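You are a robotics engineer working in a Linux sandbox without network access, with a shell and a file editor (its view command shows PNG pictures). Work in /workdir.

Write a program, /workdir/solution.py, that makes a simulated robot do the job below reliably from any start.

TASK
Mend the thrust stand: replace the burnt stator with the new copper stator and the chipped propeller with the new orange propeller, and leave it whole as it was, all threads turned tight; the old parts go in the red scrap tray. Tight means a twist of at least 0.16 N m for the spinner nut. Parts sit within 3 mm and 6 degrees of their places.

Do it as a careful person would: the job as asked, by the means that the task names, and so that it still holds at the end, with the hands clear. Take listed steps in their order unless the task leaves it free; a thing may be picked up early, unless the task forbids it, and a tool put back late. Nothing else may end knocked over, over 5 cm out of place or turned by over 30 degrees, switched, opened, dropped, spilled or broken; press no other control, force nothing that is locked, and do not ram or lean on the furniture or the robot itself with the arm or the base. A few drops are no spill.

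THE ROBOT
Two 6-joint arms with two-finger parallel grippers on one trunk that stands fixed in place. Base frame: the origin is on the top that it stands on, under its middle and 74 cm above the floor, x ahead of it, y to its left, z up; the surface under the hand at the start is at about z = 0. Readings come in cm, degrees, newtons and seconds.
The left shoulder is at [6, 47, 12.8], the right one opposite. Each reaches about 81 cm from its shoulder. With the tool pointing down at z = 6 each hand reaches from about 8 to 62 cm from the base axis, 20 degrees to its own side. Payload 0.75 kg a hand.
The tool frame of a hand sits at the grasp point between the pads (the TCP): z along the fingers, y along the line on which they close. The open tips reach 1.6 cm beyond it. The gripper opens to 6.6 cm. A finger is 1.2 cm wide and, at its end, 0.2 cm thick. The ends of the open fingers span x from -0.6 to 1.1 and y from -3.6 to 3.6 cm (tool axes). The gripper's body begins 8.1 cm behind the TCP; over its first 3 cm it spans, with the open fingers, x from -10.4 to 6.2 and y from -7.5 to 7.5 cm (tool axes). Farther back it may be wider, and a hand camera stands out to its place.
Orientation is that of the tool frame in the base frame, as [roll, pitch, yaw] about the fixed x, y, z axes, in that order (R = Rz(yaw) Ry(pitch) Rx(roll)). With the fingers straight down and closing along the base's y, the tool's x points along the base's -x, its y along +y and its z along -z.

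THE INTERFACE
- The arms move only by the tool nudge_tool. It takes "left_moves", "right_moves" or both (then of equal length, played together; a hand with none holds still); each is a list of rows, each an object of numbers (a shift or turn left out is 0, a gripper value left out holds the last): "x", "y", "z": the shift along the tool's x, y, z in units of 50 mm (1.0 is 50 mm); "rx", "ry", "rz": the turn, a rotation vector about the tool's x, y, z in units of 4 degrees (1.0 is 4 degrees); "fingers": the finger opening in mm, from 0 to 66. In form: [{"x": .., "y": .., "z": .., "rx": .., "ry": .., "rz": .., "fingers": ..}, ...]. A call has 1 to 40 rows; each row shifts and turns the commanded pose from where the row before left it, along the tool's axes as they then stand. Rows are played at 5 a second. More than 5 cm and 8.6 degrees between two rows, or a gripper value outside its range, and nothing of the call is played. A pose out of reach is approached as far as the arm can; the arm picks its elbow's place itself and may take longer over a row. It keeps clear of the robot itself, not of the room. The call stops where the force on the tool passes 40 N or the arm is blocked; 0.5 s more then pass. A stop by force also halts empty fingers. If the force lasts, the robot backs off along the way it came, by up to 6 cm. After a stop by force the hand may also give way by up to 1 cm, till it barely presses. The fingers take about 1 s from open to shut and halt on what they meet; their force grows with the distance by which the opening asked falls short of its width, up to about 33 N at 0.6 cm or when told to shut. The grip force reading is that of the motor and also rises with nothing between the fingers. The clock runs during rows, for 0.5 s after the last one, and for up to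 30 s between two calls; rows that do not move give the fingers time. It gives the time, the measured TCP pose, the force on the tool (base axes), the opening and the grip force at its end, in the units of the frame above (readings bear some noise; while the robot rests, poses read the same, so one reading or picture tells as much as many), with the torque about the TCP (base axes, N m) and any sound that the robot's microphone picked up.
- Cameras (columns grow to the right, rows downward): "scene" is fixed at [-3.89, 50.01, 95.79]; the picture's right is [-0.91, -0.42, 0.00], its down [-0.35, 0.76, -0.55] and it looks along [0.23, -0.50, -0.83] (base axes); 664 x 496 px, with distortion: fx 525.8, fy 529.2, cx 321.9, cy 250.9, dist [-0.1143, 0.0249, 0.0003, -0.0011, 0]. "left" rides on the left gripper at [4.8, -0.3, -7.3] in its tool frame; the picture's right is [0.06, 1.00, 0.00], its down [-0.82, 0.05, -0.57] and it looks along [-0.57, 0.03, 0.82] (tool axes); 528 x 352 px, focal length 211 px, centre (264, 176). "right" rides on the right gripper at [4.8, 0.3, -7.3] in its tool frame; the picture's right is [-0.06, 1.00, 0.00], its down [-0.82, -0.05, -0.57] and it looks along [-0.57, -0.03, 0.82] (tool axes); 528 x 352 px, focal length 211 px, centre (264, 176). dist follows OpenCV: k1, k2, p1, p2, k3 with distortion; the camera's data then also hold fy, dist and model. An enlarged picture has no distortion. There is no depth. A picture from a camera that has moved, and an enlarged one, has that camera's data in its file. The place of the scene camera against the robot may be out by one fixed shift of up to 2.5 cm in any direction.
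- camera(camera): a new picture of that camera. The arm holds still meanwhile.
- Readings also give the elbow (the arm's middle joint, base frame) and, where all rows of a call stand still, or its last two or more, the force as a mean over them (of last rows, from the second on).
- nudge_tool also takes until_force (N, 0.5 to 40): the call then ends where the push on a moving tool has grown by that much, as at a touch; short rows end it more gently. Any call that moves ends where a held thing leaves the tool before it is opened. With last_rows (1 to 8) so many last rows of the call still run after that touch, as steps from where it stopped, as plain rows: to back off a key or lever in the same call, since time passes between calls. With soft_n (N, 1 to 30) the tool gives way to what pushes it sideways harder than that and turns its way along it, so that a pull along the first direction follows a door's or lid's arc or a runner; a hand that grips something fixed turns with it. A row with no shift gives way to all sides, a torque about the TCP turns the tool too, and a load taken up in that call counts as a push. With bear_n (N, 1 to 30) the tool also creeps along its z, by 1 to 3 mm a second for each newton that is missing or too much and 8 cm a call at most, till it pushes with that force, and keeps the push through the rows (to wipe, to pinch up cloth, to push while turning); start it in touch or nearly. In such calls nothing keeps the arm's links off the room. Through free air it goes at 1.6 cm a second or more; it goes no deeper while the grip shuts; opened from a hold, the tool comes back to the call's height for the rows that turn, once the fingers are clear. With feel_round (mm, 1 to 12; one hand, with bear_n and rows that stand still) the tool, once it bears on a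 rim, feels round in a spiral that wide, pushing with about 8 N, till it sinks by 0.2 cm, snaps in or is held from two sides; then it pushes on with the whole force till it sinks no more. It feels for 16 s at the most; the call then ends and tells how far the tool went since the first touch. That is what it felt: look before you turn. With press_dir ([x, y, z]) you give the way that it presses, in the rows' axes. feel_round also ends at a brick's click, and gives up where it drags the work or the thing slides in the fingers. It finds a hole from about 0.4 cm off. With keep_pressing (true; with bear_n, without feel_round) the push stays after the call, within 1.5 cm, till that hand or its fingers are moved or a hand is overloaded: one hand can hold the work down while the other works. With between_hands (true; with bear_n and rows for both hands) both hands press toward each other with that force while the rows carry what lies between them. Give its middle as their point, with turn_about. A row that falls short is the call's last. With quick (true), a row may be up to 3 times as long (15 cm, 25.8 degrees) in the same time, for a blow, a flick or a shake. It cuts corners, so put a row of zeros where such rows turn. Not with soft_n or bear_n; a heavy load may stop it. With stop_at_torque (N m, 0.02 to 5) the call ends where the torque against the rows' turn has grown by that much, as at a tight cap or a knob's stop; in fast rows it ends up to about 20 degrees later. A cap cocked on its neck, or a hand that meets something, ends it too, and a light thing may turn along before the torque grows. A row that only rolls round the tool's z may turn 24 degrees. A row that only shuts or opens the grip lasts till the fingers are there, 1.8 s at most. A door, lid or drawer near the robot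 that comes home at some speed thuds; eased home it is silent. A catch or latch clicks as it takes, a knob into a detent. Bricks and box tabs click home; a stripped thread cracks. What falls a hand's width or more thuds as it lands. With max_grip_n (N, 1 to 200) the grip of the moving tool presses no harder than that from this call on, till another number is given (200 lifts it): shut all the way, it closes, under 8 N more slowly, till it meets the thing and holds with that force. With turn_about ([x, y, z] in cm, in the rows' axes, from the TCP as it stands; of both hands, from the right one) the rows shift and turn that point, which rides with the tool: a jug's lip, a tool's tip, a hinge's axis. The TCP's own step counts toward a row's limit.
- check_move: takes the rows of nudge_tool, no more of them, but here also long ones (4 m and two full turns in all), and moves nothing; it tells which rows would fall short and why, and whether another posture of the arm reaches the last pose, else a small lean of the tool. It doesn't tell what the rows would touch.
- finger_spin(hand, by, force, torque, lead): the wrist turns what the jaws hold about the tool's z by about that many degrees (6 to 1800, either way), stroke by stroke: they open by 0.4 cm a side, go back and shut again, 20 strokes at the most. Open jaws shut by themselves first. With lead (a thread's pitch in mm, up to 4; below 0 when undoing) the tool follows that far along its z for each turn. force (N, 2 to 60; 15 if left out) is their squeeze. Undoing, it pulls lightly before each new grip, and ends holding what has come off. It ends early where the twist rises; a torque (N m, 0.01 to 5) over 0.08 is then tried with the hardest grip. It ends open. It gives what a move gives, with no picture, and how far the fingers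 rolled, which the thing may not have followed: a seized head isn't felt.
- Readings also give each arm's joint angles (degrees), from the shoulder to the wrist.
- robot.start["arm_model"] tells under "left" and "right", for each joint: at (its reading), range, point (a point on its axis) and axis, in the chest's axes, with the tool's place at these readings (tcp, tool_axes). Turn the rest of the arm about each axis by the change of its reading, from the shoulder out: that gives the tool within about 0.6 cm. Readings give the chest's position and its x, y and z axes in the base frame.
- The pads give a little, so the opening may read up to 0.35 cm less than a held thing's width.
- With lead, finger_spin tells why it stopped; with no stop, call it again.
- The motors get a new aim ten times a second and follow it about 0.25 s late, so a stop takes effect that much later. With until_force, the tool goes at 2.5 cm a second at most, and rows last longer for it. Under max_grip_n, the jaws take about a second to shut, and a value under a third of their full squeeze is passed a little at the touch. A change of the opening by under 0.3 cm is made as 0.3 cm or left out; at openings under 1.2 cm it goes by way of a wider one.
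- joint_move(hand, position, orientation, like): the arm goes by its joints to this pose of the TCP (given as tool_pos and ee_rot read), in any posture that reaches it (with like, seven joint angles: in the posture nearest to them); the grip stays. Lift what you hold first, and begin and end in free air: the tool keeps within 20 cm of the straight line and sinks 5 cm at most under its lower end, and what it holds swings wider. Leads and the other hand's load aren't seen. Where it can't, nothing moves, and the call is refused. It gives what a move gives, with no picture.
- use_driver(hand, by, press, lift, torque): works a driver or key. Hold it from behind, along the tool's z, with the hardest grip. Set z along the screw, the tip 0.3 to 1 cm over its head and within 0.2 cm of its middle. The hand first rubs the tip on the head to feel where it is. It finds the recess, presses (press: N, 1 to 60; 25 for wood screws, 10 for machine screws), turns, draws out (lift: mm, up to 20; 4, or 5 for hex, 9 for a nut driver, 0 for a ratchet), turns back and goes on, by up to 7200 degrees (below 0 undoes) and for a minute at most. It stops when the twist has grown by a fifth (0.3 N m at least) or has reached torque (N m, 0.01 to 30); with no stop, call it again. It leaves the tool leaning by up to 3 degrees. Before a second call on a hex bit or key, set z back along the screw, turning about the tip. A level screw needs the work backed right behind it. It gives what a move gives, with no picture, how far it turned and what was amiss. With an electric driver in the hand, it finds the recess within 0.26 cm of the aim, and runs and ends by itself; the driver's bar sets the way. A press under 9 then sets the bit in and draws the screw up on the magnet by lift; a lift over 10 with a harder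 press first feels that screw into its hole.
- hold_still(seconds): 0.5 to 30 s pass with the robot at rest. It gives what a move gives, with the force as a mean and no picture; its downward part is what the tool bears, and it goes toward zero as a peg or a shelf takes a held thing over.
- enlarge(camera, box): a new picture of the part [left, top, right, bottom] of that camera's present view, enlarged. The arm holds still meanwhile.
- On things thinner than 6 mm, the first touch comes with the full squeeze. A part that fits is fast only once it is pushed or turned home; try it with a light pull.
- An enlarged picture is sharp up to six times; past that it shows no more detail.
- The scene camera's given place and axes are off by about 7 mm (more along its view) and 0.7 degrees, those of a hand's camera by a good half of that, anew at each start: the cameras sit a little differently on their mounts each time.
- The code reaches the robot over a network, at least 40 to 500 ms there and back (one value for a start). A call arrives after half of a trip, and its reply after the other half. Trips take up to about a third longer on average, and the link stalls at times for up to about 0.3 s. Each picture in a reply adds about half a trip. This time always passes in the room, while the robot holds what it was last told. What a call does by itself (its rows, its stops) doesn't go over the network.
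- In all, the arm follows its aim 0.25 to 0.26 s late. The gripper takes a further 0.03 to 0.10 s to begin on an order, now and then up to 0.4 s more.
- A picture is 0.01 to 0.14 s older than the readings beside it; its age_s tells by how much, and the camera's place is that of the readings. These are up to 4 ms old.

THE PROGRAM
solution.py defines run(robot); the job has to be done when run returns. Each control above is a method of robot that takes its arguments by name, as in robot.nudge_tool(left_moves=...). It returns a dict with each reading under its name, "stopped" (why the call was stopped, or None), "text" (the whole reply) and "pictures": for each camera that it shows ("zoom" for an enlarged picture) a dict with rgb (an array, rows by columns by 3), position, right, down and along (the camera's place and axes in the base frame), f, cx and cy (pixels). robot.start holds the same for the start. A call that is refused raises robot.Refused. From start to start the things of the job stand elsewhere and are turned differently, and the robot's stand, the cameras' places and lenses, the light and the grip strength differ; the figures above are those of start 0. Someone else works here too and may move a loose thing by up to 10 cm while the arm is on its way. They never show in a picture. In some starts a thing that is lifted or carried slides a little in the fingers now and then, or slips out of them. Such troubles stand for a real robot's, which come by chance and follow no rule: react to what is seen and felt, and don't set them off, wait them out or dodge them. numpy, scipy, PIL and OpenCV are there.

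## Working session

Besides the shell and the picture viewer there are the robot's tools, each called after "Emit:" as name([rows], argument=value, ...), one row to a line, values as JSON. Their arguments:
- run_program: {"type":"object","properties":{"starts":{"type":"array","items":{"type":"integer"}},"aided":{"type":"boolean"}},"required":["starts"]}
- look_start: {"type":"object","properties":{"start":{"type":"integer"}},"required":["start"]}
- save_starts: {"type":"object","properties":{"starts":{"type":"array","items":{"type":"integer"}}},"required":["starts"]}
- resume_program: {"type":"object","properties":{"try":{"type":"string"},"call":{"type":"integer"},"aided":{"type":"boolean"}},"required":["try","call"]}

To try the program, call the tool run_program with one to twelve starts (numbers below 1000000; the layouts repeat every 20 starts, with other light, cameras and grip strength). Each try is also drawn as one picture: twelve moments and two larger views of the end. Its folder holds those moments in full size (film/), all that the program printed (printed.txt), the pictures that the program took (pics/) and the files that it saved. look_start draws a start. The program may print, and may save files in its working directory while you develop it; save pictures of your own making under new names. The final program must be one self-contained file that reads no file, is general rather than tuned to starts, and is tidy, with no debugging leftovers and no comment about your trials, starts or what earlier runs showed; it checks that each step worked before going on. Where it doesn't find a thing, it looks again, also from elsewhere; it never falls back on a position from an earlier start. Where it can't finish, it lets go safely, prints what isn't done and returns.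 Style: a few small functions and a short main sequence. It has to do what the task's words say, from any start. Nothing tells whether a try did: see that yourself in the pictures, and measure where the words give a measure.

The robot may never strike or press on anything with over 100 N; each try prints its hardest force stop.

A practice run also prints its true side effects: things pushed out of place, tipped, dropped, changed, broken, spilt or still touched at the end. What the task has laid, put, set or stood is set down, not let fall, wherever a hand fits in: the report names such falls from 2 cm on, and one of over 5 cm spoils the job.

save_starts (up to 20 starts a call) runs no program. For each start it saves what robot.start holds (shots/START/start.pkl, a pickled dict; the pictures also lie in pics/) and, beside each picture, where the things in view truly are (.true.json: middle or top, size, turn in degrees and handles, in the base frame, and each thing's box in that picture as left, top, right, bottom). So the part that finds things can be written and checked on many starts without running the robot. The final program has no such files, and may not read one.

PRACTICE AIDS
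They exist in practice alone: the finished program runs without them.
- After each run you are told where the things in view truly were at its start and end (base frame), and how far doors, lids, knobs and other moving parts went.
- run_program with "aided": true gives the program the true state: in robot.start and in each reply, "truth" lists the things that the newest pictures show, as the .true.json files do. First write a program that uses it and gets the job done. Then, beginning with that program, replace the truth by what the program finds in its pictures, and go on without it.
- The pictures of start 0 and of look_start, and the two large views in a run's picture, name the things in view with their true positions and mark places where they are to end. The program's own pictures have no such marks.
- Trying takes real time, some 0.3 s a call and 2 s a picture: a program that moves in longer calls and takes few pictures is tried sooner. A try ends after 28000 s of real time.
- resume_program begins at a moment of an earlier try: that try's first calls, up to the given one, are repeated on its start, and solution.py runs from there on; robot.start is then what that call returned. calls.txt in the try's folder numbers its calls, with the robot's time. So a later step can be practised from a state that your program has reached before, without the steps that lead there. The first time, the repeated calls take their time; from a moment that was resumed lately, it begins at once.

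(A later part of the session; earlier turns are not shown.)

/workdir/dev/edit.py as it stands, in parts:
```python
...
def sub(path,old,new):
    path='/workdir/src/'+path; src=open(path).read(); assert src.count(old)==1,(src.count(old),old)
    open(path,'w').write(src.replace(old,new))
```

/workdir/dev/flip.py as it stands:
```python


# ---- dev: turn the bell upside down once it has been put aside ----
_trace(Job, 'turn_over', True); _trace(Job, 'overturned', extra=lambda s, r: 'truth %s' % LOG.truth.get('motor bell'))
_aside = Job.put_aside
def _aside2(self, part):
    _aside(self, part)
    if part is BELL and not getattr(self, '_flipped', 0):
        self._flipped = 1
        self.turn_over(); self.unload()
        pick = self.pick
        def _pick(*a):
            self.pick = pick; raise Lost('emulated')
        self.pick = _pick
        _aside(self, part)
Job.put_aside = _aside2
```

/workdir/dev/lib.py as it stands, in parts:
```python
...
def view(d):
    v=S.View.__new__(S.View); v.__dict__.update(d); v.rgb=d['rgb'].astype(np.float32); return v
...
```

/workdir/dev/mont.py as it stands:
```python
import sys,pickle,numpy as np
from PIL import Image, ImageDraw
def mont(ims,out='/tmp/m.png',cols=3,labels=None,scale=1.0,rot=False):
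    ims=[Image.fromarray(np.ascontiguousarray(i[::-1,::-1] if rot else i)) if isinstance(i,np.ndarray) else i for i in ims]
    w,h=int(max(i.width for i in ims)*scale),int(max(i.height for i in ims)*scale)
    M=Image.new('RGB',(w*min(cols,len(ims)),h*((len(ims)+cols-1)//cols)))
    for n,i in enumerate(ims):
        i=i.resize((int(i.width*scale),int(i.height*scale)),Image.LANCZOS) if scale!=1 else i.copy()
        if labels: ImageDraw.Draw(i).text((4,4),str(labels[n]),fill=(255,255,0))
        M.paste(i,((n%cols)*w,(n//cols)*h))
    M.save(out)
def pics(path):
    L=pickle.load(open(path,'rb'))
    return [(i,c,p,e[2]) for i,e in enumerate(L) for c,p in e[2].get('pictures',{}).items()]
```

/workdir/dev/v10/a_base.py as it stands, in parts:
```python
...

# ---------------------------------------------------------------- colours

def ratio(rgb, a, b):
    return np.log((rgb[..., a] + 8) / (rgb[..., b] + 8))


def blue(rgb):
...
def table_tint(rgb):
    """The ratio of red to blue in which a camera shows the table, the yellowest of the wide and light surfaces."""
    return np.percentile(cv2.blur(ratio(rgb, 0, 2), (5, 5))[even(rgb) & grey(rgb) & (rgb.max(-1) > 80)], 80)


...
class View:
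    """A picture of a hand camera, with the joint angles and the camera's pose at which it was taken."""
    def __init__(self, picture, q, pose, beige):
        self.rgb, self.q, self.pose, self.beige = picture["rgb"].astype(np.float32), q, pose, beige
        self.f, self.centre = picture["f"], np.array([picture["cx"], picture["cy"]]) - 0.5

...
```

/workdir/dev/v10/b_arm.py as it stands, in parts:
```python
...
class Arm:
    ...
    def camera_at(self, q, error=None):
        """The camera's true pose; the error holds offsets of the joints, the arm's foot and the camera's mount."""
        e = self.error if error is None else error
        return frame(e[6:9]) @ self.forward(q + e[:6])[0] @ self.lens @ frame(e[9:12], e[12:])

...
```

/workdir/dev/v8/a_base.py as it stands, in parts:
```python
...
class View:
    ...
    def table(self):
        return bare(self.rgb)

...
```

Emit:
save_starts(starts=[5120,5121,5122,5123,5124,5125,5126,5127,5128,5129,5130,5131,5132,5133,5134,5135,5136,5137,5138,5139])

```text
shots/5120: start.pkl, pics/000_scene.true.json, pics/000_right.true.json, pics/000_left.true.json
shots/5121: start.pkl, pics/000_scene.true.json, pics/000_right.true.json, pics/000_left.true.json
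shots/5122: start.pkl, pics/000_scene.true.json, pics/000_right.true.json, pics/000_left.true.json
shots/5123: start.pkl, pics/000_scene.true.json, pics/000_right.true.json, pics/000_left.true.json
shots/5124: start.pkl, pics/000_scene.true.json, pics/000_right.true.json, pics/000_left.true.json
shots/5125: start.pkl, pics/000_scene.true.json, pics/000_right.true.json, pics/000_left.true.json
shots/5126: start.pkl, pics/000_scene.true.json, pics/000_right.true.json, pics/000_left.true.json
shots/5127: start.pkl, pics/000_scene.true.json, pics/000_right.true.json, pics/000_left.true.json
shots/5128: start.pkl, pics/000_scene.true.json, pics/000_right.true.json, pics/000_left.true.json
shots/5129: start.pkl, pics/000_scene.true.json, pics/000_right.true.json, pics/000_left.true.json
shots/5130: start.pkl, pics/000_scene.true.json, pics/000_right.true.json, pics/000_left.true.json
shots/5131: start.pkl, pics/000_scene.true.json, pics/000_right.true.json, pics/000_left.true.json
shots/5132: start.pkl, pics/000_scene.true.json, pics/000_right.true.json, pics/000_left.true.json
shots/5133: start.pkl, pics/000_scene.true.json, pics/000_right.true.json, pics/000_left.true.json
shots/5134: start.pkl, pics/000_scene.true.json, pics/000_right.true.json, pics/000_left.true.json
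shots/5135: start.pkl, pics/000_scene.true.json, pics/000_right.true.json, pics/000_left.true.json
shots/5136: start.pkl, pics/000_scene.true.json, pics/000_right.true.json, pics/000_left.true.json
shots/5137: start.pkl, pics/000_scene.true.json, pics/000_right.true.json, pics/000_left.true.json
shots/5138: start.pkl, pics/000_scene.true.json, pics/000_right.true.json, pics/000_left.true.json
shots/5139: start.pkl, pics/000_scene.true.json, pics/000_right.true.json, pics/000_left.true.json
```

Emit:
save_starts(starts=[5140,5141,5142,5143,5144,5145,5146,5147,5148,5149,5150,5151,5152,5153,5154,5155,5156,5157,5158,5159])

```text
shots/5140: start.pkl, pics/000_scene.true.json, pics/000_right.true.json, pics/000_left.true.json
shots/5141: start.pkl, pics/000_scene.true.json, pics/000_right.true.json, pics/000_left.true.json
shots/5142: start.pkl, pics/000_scene.true.json, pics/000_right.true.json, pics/000_left.true.json
shots/5143: start.pkl, pics/000_scene.true.json, pics/000_right.true.json, pics/000_left.true.json
shots/5144: start.pkl, pics/000_scene.true.json, pics/000_right.true.json, pics/000_left.true.json
shots/5145: start.pkl, pics/000_scene.true.json, pics/000_right.true.json, pics/000_left.true.json
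shots/5146: start.pkl, pics/000_scene.true.json, pics/000_right.true.json, pics/000_left.true.json
shots/5147: start.pkl, pics/000_scene.true.json, pics/000_right.true.json, pics/000_left.true.json
shots/5148: start.pkl, pics/000_scene.true.json, pics/000_right.true.json, pics/000_left.true.json
shots/5149: start.pkl, pics/000_scene.true.json, pics/000_right.true.json, pics/000_left.true.json
shots/5150: start.pkl, pics/000_scene.true.json, pics/000_right.true.json, pics/000_left.true.json
shots/5151: start.pkl, pics/000_scene.true.json, pics/000_right.true.json, pics/000_left.true.json
shots/5152: start.pkl, pics/000_scene.true.json, pics/000_right.true.json, pics/000_left.true.json
shots/5153: start.pkl, pics/000_scene.true.json, pics/000_right.true.json, pics/000_left.true.json
shots/5154: start.pkl, pics/000_scene.true.json, pics/000_right.true.json, pics/000_left.true.json
shots/5155: start.pkl, pics/000_scene.true.json, pics/000_right.true.json, pics/000_left.true.json
shots/5156: start.pkl, pics/000_scene.true.json, pics/000_right.true.json, pics/000_left.true.json
shots/5157: start.pkl, pics/000_scene.true.json, pics/000_right.true.json, pics/000_left.true.json
shots/5158: start.pkl, pics/000_scene.true.json, pics/000_right.true.json, pics/000_left.true.json
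shots/5159: start.pkl, pics/000_scene.true.json, pics/000_right.true.json, pics/000_left.true.json
```

Emit:
save_starts(starts=[5160,5161,5162,5163,5164,5165,5166,5167,5168,5169,5170,5171,5172,5173,5174,5175,5176,5177,5178,5179])

```text
shots/5160: start.pkl, pics/000_scene.true.json, pics/000_right.true.json, pics/000_left.true.json
shots/5161: start.pkl, pics/000_scene.true.json, pics/000_right.true.json, pics/000_left.true.json
shots/5162: start.pkl, pics/000_scene.true.json, pics/000_right.true.json, pics/000_left.true.json
shots/5163: start.pkl, pics/000_scene.true.json, pics/000_right.true.json, pics/000_left.true.json
shots/5164: start.pkl, pics/000_scene.true.json, pics/000_right.true.json, pics/000_left.true.json
shots/5165: start.pkl, pics/000_scene.true.json, pics/000_right.true.json, pics/000_left.true.json
shots/5166: start.pkl, pics/000_scene.true.json, pics/000_right.true.json, pics/000_left.true.json
shots/5167: start.pkl, pics/000_scene.true.json, pics/000_right.true.json, pics/000_left.true.json
shots/5168: start.pkl, pics/000_scene.true.json, pics/000_right.true.json, pics/000_left.true.json
shots/5169: start.pkl, pics/000_scene.true.json, pics/000_right.true.json, pics/000_left.true.json
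shots/5170: start.pkl, pics/000_scene.true.json, pics/000_right.true.json, pics/000_left.true.json
shots/5171: start.pkl, pics/000_scene.true.json, pics/000_right.true.json, pics/000_left.true.json
shots/5172: start.pkl, pics/000_scene.true.json, pics/000_right.true.json, pics/000_left.true.json
shots/5173: start.pkl, pics/000_scene.true.json, pics/000_right.true.json, pics/000_left.true.json
shots/5174: start.pkl, pics/000_scene.true.json, pics/000_right.true.json, pics/000_left.true.json
shots/5175: start.pkl, pics/000_scene.true.json, pics/000_right.true.json, pics/000_left.true.json
shots/5176: start.pkl, pics/000_scene.true.json, pics/000_right.true.json, pics/000_left.true.json
shots/5177: start.pkl, pics/000_scene.true.json, pics/000_right.true.json, pics/000_left.true.json
shots/5178: start.pkl, pics/000_scene.true.json, pics/000_right.true.json, pics/000_left.true.json
shots/5179: start.pkl, pics/000_scene.true.json, pics/000_right.true.json, pics/000_left.true.json
```

Emit:
save_starts(starts=[5180,5181,5182,5183,5184,5185,5186,5187,5188,5189,5190,5191,5192,5193,5194,5195,5196,5197,5198,5199])

```text
shots/5180: start.pkl, pics/000_scene.true.json, pics/000_right.true.json, pics/000_left.true.json
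shots/5181: start.pkl, pics/000_scene.true.json, pics/000_right.true.json, pics/000_left.true.json
shots/5182: start.pkl, pics/000_scene.true.json, pics/000_right.true.json, pics/000_left.true.json
shots/5183: start.pkl, pics/000_scene.true.json, pics/000_right.true.json, pics/000_left.true.json
shots/5184: start.pkl, pics/000_scene.true.json, pics/000_right.true.json, pics/000_left.true.json
shots/5185: start.pkl, pics/000_scene.true.json, pics/000_right.true.json, pics/000_left.true.json
shots/5186: start.pkl, pics/000_scene.true.json, pics/000_right.true.json, pics/000_left.true.json
shots/5187: start.pkl, pics/000_scene.true.json, pics/000_right.true.json, pics/000_left.true.json
shots/5188: start.pkl, pics/000_scene.true.json, pics/000_right.true.json, pics/000_left.true.json
shots/5189: start.pkl, pics/000_scene.true.json, pics/000_right.true.json, pics/000_left.true.json
shots/5190: start.pkl, pics/000_scene.true.json, pics/000_right.true.json, pics/000_left.true.json
shots/5191: start.pkl, pics/000_scene.true.json, pics/000_right.true.json, pics/000_left.true.json
shots/5192: start.pkl, pics/000_scene.true.json, pics/000_right.true.json, pics/000_left.true.json
shots/5193: start.pkl, pics/000_scene.true.json, pics/000_right.true.json, pics/000_left.true.json
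shots/5194: start.pkl, pics/000_scene.true.json, pics/000_right.true.json, pics/000_left.true.json
shots/5195: start.pkl, pics/000_scene.true.json, pics/000_right.true.json, pics/000_left.true.json
shots/5196: start.pkl, pics/000_scene.true.json, pics/000_right.true.json, pics/000_left.true.json
shots/5197: start.pkl, pics/000_scene.true.json, pics/000_right.true.json, pics/000_left.true.json
shots/5198: start.pkl, pics/000_scene.true.json, pics/000_right.true.json, pics/000_left.true.json
shots/5199: start.pkl, pics/000_scene.true.json, pics/000_right.true.json, pics/000_left.true.json
```

```bash
cd /workdir && cat > dev/casts.py <<'E'
import glob,numpy as np,cv2,re
from PIL import Image
def starts():
    seen={}
    for d in sorted(glob.glob('/workdir/runs/*_start*'))+sorted(glob.glob('/workdir/shots/*')):
        n=int(re.findall(r'\d+',d)[-1])
        if n not in seen and glob.glob(d+'/pics/000_left.png'): seen[n]=d
    return seen
def pic(d,c): return np.array(Image.open(d+'/pics/000_%s.png'%c).convert('RGB')).astype(np.float32)
E
python3 - <<'E'
import sys; sys.path.insert(0,'/workdir/dev')
from casts import *
from mont import mont
seen=starts()
def ratio(rgb,a,b): return np.log((rgb[...,a]+8)/(rgb[...,b]+8))
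def even(rgb):
    s=cv2.GaussianBlur(np.log(rgb+12),(0,0),1.0); return np.hypot(*np.gradient(s,axis=(0,1))).max(-1)<0.025
rows=[]
for n,d in sorted(seen.items()):
    for c in ('left','right'):
        rgb=pic(d,c)
        m=even(rgb)&(rgb.max(-1)>80); m[150:]=0
        a,b=ratio(rgb,0,1)[m],ratio(rgb,1,2)[m]
        fing=rgb[290:345,:60].reshape(-1,3)
        rows.append((n,c,*np.round([np.median(a),np.median(b),np.median(rgb.max(-1)[m]),m.sum()],2).tolist(),np.median(fing,0).tolist()))
R=np.array([r[2:6] for r in rows]); print(len(rows))
np.set_printoptions(suppress=True)
print(np.percentile(R,[0,1,5,25,50,75,95,99,100],axis=0).round(3))
pick=[]
for key in (lambda r:-r[2]-r[3], lambda r:r[2]+r[3], lambda r:r[4], lambda r:-r[4], lambda r:r[5]):
    print()
    for r in sorted(rows,key=key)[:6]: print(r)
    pick+=sorted(rows,key=key)[:4]
mont([pic(seen[r[0]],r[1]).astype(np.uint8) for r in pick],cols=4,labels=[r[:2] for r in pick],scale=0.7)
E
```

```text
646
[[   -0.07     -0.07    100.    44258.   ]
 [   -0.02     -0.01    125.35  47011.15 ]
 [    0.002     0.05    138.    50506.   ]
 [    0.04      0.12    157.    55412.75 ]
 [    0.07      0.15    170.    58601.   ]
 [    0.09      0.18    186.    60809.75 ]
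 [    0.12      0.218   210.    66334.   ]
 [    0.16      0.24    225.75  70650.8  ]
 [    0.34      0.36    249.    71864.   ]]

(210, 'left', 0.34, 0.36, 206.0, 47136.0, [51.0, 35.0, 25.0])
(5058, 'right', 0.2, 0.25, 174.0, 57977.0, [39.0, 31.0, 27.0])
(5154, 'right', 0.2, 0.24, 177.0, 57427.0, [39.0, 32.0, 27.0])
(5077, 'left', 0.16, 0.25, 176.0, 54061.0, [41.0, 35.0, 30.0])
(112, 'left', 0.16, 0.24, 165.0, 54376.0, [31.0, 27.0, 23.0])
(5089, 'left', 0.17, 0.23, 194.0, 49038.0, [41.0, 34.0, 30.0])

(5109, 'left', -0.07, -0.07, 204.0, 63259.0, [38.0, 43.0, 48.0])
(5, 'left', -0.05, -0.01, 158.0, 66342.0, [24.0, 27.0, 28.0])
(5024, 'left', -0.05, 0.0, 171.0, 66529.0, [34.0, 38.0, 41.0])
(185, 'left', -0.01, -0.03, 194.0, 64366.0, [31.0, 33.0, 35.0])
(5144, 'left', -0.03, -0.01, 197.0, 65414.0, [30.0, 32.0, 34.0])
(205, 'left', 0.0, -0.02, 174.0, 61786.0, [24.0, 24.0, 25.0])

(5069, 'right', 0.03, 0.12, 100.0, 44970.0, [133.0, 139.0, 145.0])
(5142, 'right', 0.05, 0.18, 115.0, 49614.0, [120.0, 123.0, 120.0])
(5134, 'right', 0.05, 0.14, 116.0, 56605.0, [116.0, 118.0, 119.0])
(5171, 'right', 0.05, 0.13, 117.0, 60604.0, [31.0, 32.0, 32.0])
(5033, 'right', 0.1, 0.17, 120.0, 64496.0, [29.0, 27.0, 26.0])
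(5048, 'left', 0.11, 0.16, 123.0, 53639.0, [22.0, 20.0, 19.0])

(206, 'right', 0.08, 0.19, 249.0, 59963.0, [64.0, 61.0, 57.0])
(5114, 'right', 0.09, 0.18, 244.0, 59892.0, [59.0, 56.0, 52.0])
(5055, 'right', 0.09, 0.15, 236.0, 58169.0, [61.0, 56.0, 54.0])
(5113, 'right', 0.1, 0.18, 236.0, 66957.0, [69.0, 65.0, 60.0])
(5082, 'left', 0.13, 0.18, 235.0, 54360.0, [62.0, 57.0, 52.0])
(5176, 'right', 0.07, 0.18, 234.0, 59787.0, [228.0, 225.0, 216.0])

(5110, 'left', 0.07, 0.15, 132.0, 44258.0, [22.0, 22.0, 22.0])
(5069, 'right', 0.03, 0.12, 100.0, 44970.0, [133.0, 139.0, 145.0])
(5170, 'left', 0.08, 0.17, 144.0, 46282.0, [30.0, 28.0, 26.0])
(110, 'left', 0.04, 0.16, 136.0, 46445.0, [27.0, 28.0, 26.0])
(5010, 'left', 0.08, 0.19, 184.0, 46617.0, [41.0, 39.0, 37.0])
(115, 'left', 0.02, 0.12, 172.0, 46751.0, [36.0, 37.0, 37.0])
```

View /tmp/m.png

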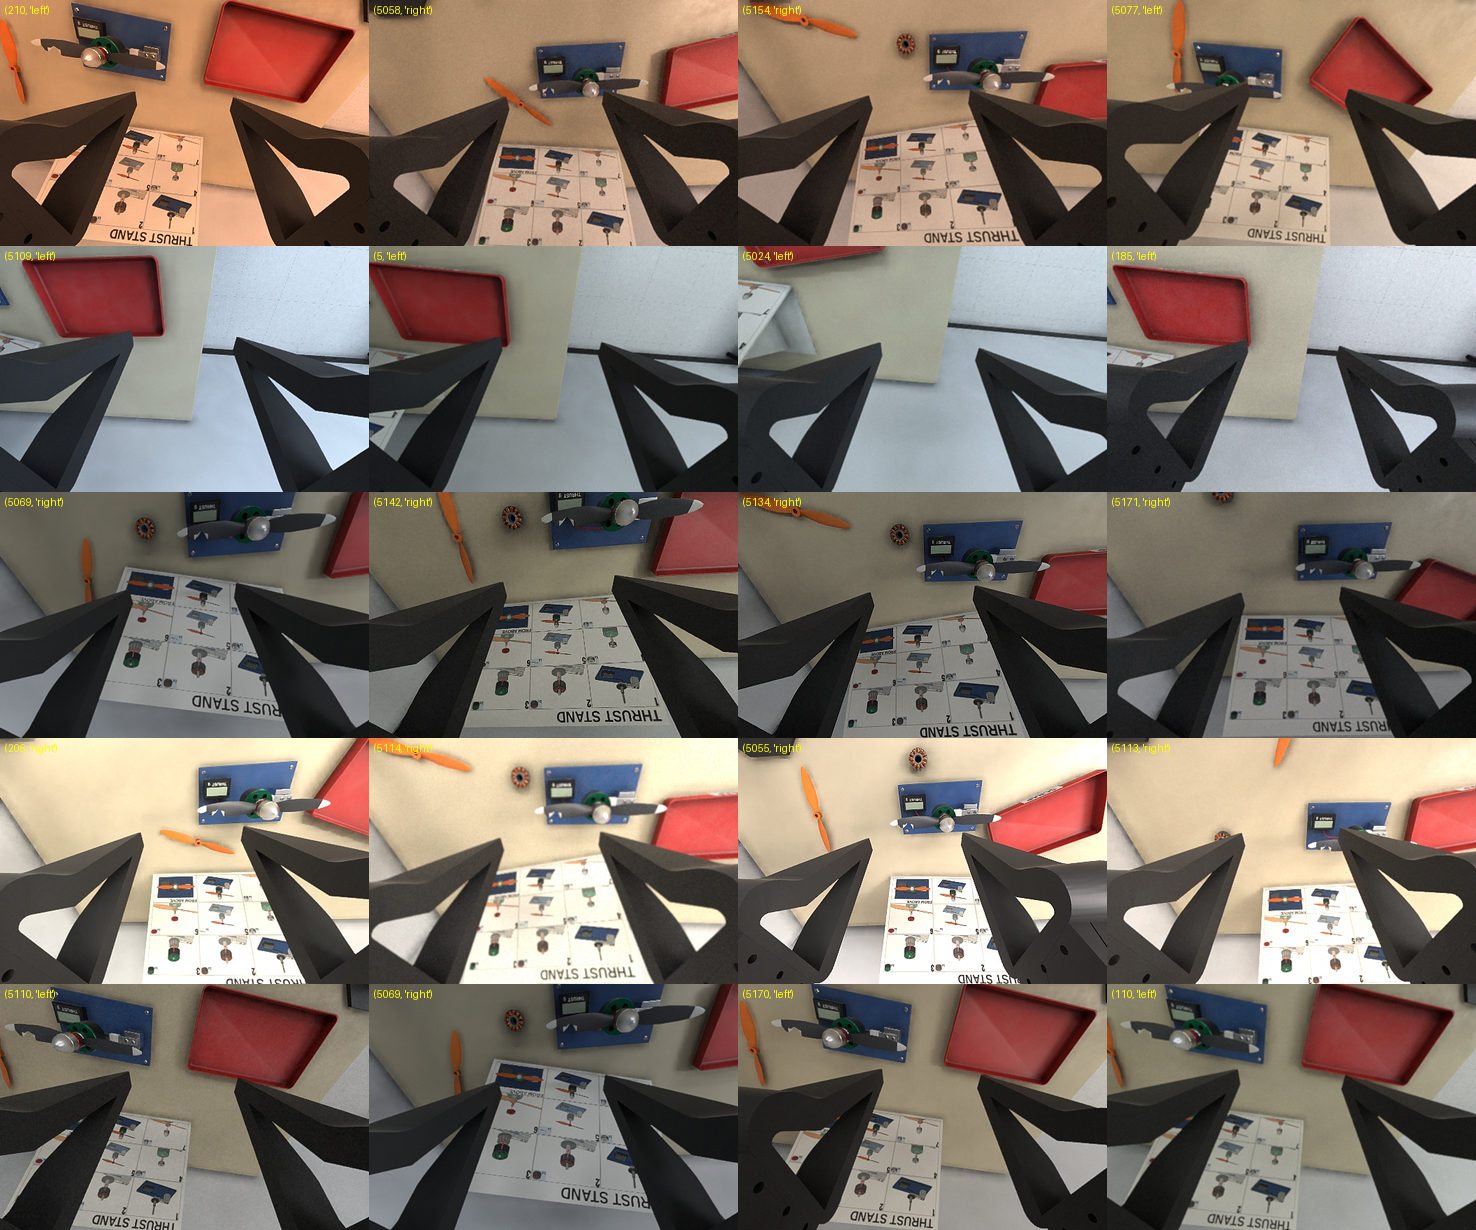

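```bash
cd /workdir && grep -n "beige\|table_tint" src/*.py dev/debug.py dev/wrap.py dev/drop*.py dev/flip.py | cut -c1-170; python3 - <<'E'
import sys; sys.path.insert(0,'/workdir/dev')
from casts import *
seen=starts()
def ratio(rgb,a,b): return np.log((rgb[...,a]+8)/(rgb[...,b]+8))
def even(rgb):
    s=cv2.GaussianBlur(np.log(rgb+12),(0,0),1.0); return np.hypot(*np.gradient(s,axis=(0,1))).max(-1)<0.025
def grey(rgb): return (abs(ratio(rgb, 0, 1)) < 0.3) & (abs(ratio(rgb, 1, 2)) < 0.35)
def table(rgb):
    tint=cv2.blur(ratio(rgb,0,2),(5,5)); wide=even(rgb)&(ratio(rgb,0,1)<ratio(rgb,1,2)+0.15)&(rgb.max(-1)>80)
    t=np.percentile(tint[wide],80)
    m=wide&(abs(tint-t)<0.04)
    return np.median(rgb[m],axis=0),t,m
rows=[];K=[]
for n,d in sorted(seen.items()):
    for c in ('left','right'):
        rgb=pic(d,c); col,t,m=table(rgb)
        old=np.percentile(cv2.blur(ratio(rgb, 0, 2), (5, 5))[even(rgb) & grey(rgb) & (rgb.max(-1) > 80)], 80)
        rows.append((*col,ratio(col,0,1),ratio(col,1,2),t,t-old,ratio(col,0,2)-t,m.sum())); K.append((n,c))
R=np.array(rows); np.set_printoptions(suppress=True,linewidth=150)
print(np.percentile(R,[0,1,5,25,50,75,95,99,100],axis=0).round(3))
for i in np.argsort(-abs(R[:,6]))[:5]: print(K[i],R[i].round(2))
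E
```

```text
src/a_base.py:147:def table_tint(rgb):
src/a_base.py:152:def bare(rgb, beige):
src/a_base.py:153:    """The pixels of a picture that show the empty table, whose tint is beige."""
src/a_base.py:155:    sure = smooth & grey(rgb) & (light > 80) & (abs(tint.sum(-1) - beige) < 0.06)
src/a_base.py:284:    def __init__(self, picture, q, pose, beige):
src/a_base.py:285:        self.rgb, self.q, self.pose, self.beige = picture["rgb"].astype(np.float32), q, pose, beige
src/a_base.py:290:        return bare(self.rgb, self.beige)
src/b_arm.py:46:        self.beige = table_tint(robot.start["pictures"][side]["rgb"].astype(np.float32))
src/b_arm.py:267:            whole = View(self.robot.start["pictures"][self.side], self.q, self.camera_at(self.q), self.beige)
src/b_arm.py:281:        return View(picture, self.q, self.camera_at(self.q), self.beige)
src/b_arm.py:303:        guess, beige = inv(seen) @ view.pose, self.beige
src/b_arm.py:304:        on_table = lambda inner, outer: (ratio(inner, 0, 2) < beige - 0.45) & (abs(ratio(outer, 0, 2) - beige) < 0.16)
[[   99.       96.       83.       -0.034     0.059     0.029    -0.002    -0.018 27791.   ]
 [  121.8     111.25     91.45     -0.015     0.084     0.089    -0.001    -0.014 29265.8  ]
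 [  137.25    127.25    104.        0.017     0.106     0.135    -0.       -0.011 30841.75 ]
 [  154.      144.      121.        0.045     0.143     0.193    -0.       -0.007 45226.   ]
 [  169.      157.      131.        0.068     0.164     0.239    -0.       -0.004 53605.5  ]
 [  184.75    170.      144.        0.09      0.187     0.279     0.       -0.001 58835.75 ]
 [  209.      194.      167.75      0.126     0.226     0.341     0.        0.004 64487.75 ]
 [  223.1     210.      181.        0.165     0.251     0.405     0.        0.009 69038.1  ]
 [  249.      229.      215.        0.34      0.367     0.712     0.167     0.013 73994.   ]]
(210, 'left') [  207.     145.      98.       0.34     0.37     0.71     0.17    -0.01 41325.  ]
(5120, 'left') [  181.     177.     156.       0.02     0.12     0.15    -0.      -0.01 41791.  ]
(120, 'left') [  175.     164.     137.       0.06     0.17     0.24    -0.      -0.   39656.  ]
(5095, 'left') [  163.     160.     136.       0.02     0.15     0.18    -0.      -0.01 40148.  ]
(115, 'left') [  177.     173.     151.       0.02     0.13     0.16    -0.      -0.   37830.  ]
```

```bash
cd /workdir && python3 - <<'E'
import sys; sys.path.insert(0,'dev')
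from edit import *
sub('a_base.py','''def table_tint(rgb):
    """The ratio of red to blue in which a camera shows the table, the yellowest of the wide and light surfaces."""
    return np.percentile(cv2.blur(ratio(rgb, 0, 2), (5, 5))[even(rgb) & grey(rgb) & (rgb.max(-1) > 80)], 80)


def bare(rgb, beige):
    """The pixels of a picture that show the empty table, whose tint is beige."""
''','''def balance(rgb):
    """The gains that undo a camera's cast. They go by the table, the yellowest of the wide and light surfaces."""
    tint = cv2.blur(ratio(rgb, 0, 2), (5, 5))
    wide = even(rgb) & (ratio(rgb, 0, 1) < ratio(rgb, 1, 2) + 0.15) & (rgb.max(-1) > 70)
    return BEIGE / np.median(rgb[wide & (abs(tint - np.percentile(tint[wide], 80)) < 0.04)], axis=0)


def bare(rgb):
    """The pixels of a picture that show the empty table."""
''')
sub('a_base.py','(abs(tint.sum(-1) - beige) < 0.06)','(abs(tint.sum(-1) - ratio(BEIGE, 0, 2)) < 0.06)')
sub('a_base.py','''# ---------------------------------------------------------------- colours

''','''# ---------------------------------------------------------------- colours

BEIGE = np.float32([169, 157, 131])  # the table's colour


''')
sub('a_base.py','''    def __init__(self, picture, q, pose, beige):
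        self.rgb, self.q, self.pose, self.beige = picture["rgb"].astype(np.float32), q, pose, beige
''','''    def __init__(self, picture, gains, q, pose):
        self.rgb, self.q, self.pose = np.float32(picture["rgb"] * gains), q, pose
''')
sub('a_base.py','return bare(self.rgb, self.beige)','return bare(self.rgb)')
sub('b_arm.py','self.beige = table_tint(robot.start["pictures"][side]["rgb"].astype(np.float32))','self.gains = balance(np.float32(robot.start["pictures"][side]["rgb"]))')
sub('b_arm.py','View(self.robot.start["pictures"][self.side], self.q, self.camera_at(self.q), self.beige)','View(self.robot.start["pictures"][self.side], self.gains, self.q, self.camera_at(self.q))')
sub('b_arm.py','View(picture, self.q, self.camera_at(self.q), self.beige)','View(picture, self.gains, self.q, self.camera_at(self.q))')
sub('b_arm.py','guess, beige = inv(seen) @ view.pose, self.beige','guess, beige = inv(seen) @ view.pose, ratio(BEIGE, 0, 2)')
E
awk 'length > 120 {print FILENAME": "FNR}' src/*.py; dev/mk.sh; python3 - <<'E'
import sys,runpy; sys.path.insert(0,'/workdir/dev')
from casts import *
from mont import mont
g=runpy.run_path('/workdir/solution.py'); seen=starts()
G=np.array([g['balance'](pic(d,c)) for d in seen.values() for c in ('left','right')]); print(np.percentile(G,[0,1,50,99,100],axis=0))
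pick=[(210,'left'),(5058,'right'),(5109,'left'),(5069,'right'),(5171,'right'),(206,'right'),(5114,'right'),(5110,'left')]
ims=[]
for n,c in pick:
    p=pic(seen[n],c); p=p*g['balance'](p); m=g['bare'](p); q=np.clip(p,0,255).astype(np.uint8); ims.append(q)
    r=q.copy(); r[m]=r[m]//2+np.array([0,100,0],np.uint8); ims.append(r)
mont(ims,cols=4,scale=0.7)
E
```

```text
[[ 0.68  0.69  0.61]
 [ 0.76  0.75  0.72]
 [ 1.00  1.00  1.00]
 [ 1.39  1.41  1.43]
 [ 1.71  1.65  1.58]]
```

View /tmp/m.png

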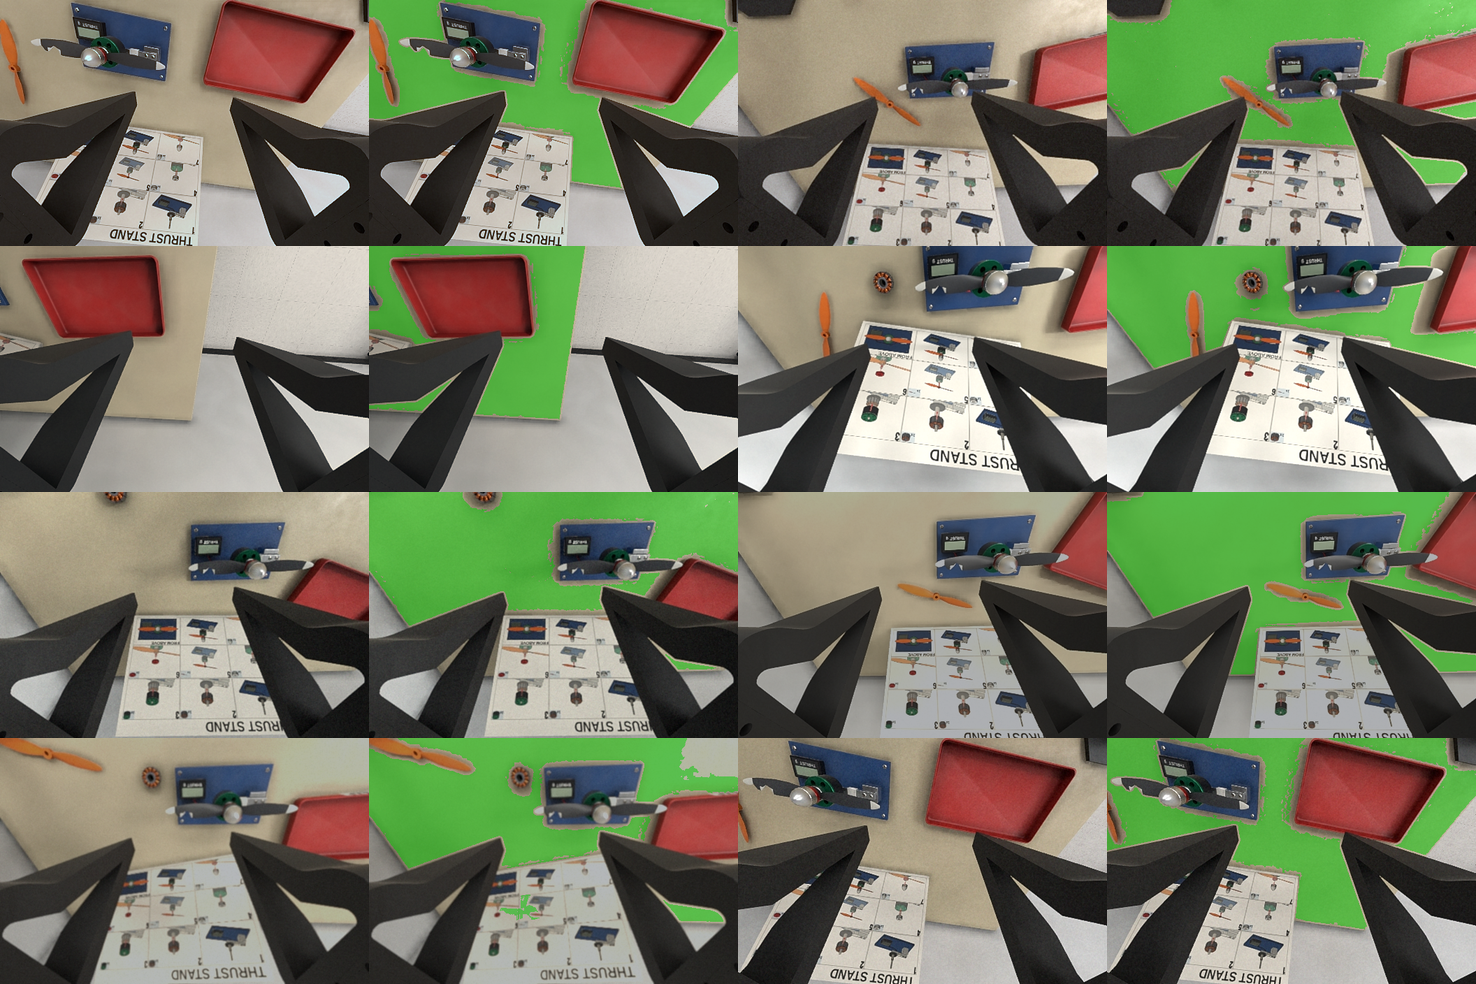

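```bash
cd /workdir && python3 - <<'E'
import sys,runpy; sys.path.insert(0,'/workdir/dev')
from casts import *
g=runpy.run_path('/workdir/solution.py'); seen=starts(); rows=[]
for n,d in seen.items():
    for c in ('left','right'):
        p=pic(d,c); k=g['balance'](p); p=p*k; m=g['bare'](p); y=p.mean(-1)
        me=cv2.erode(m.astype(np.uint8),np.ones((7,7)))>0
        noise=(y-cv2.GaussianBlur(y,(0,0),2))[me].std()
        gr=np.hypot(*np.gradient(y)); gs=np.hypot(*np.gradient(cv2.GaussianBlur(y,(0,0),2))); e=gs>np.percentile(gs,98)
        big=cv2.dilate(gr,np.ones((3,3)))
        rows.append((n,c,round(float(noise),2),round(float(np.median(big[e]/gs[e])),2),round(float(k[1]),2),int(m.sum())))
R=np.array([r[2:] for r in rows]); print(np.percentile(R,[0,1,10,50,90,99,100],axis=0))
for key in (lambda r:-r[2], lambda r:r[3], lambda r:r[5]):
    print(); [print(r) for r in sorted(rows,key=key)[:8]]
E
```

```text
[[     0.50      2.15      0.69  28152.00]
 [     0.64      2.21      0.75  29785.75]
 [     0.77      2.50      0.84  41218.00]
 [     1.21      3.33      1.00  56504.50]
 [     2.10      4.31      1.17  64614.50]
 [     2.56      4.80      1.41  72658.80]
 [     2.93      4.95      1.65  85102.00]]

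(0, 'left', 2.93, 3.29, 1.3, 43852)
(112, 'left', 2.64, 2.44, 1.17, 59437)
(176, 'left', 2.64, 2.35, 1.17, 54843)
(5078, 'left', 2.58, 4.02, 1.14, 53371)
(5110, 'left', 2.58, 3.97, 1.24, 43310)
(5098, 'right', 2.57, 4.26, 1.2, 61367)
(5149, 'left', 2.56, 4.27, 1.1, 49394)
(5058, 'right', 2.55, 3.3, 1.15, 62576)

(5106, 'left', 1.04, 2.15, 1.11, 39882)
(5126, 'left', 0.77, 2.15, 0.87, 46503)
(184, 'left', 0.73, 2.17, 1.09, 31786)
(16, 'right', 1.45, 2.19, 0.97, 54595)
(5061, 'right', 0.76, 2.2, 0.96, 61328)
(13, 'left', 0.78, 2.21, 0.99, 57863)
(202, 'left', 1.51, 2.21, 1.04, 43658)
(5165, 'left', 1.7, 2.21, 1.07, 49929)

(207, 'left', 1.02, 3.04, 1.13, 28152)
(205, 'left', 0.77, 2.82, 1.05, 29048)
(5109, 'left', 0.91, 3.71, 0.95, 29252)
(189, 'left', 1.2, 3.94, 1.04, 29314)
(5107, 'left', 0.89, 3.47, 0.96, 29426)
(209, 'left', 1.18, 3.38, 1.3, 29536)
(5115, 'left', 1.61, 3.04, 1.08, 29779)
(5009, 'left', 1.28, 2.81, 0.91, 29794)
```

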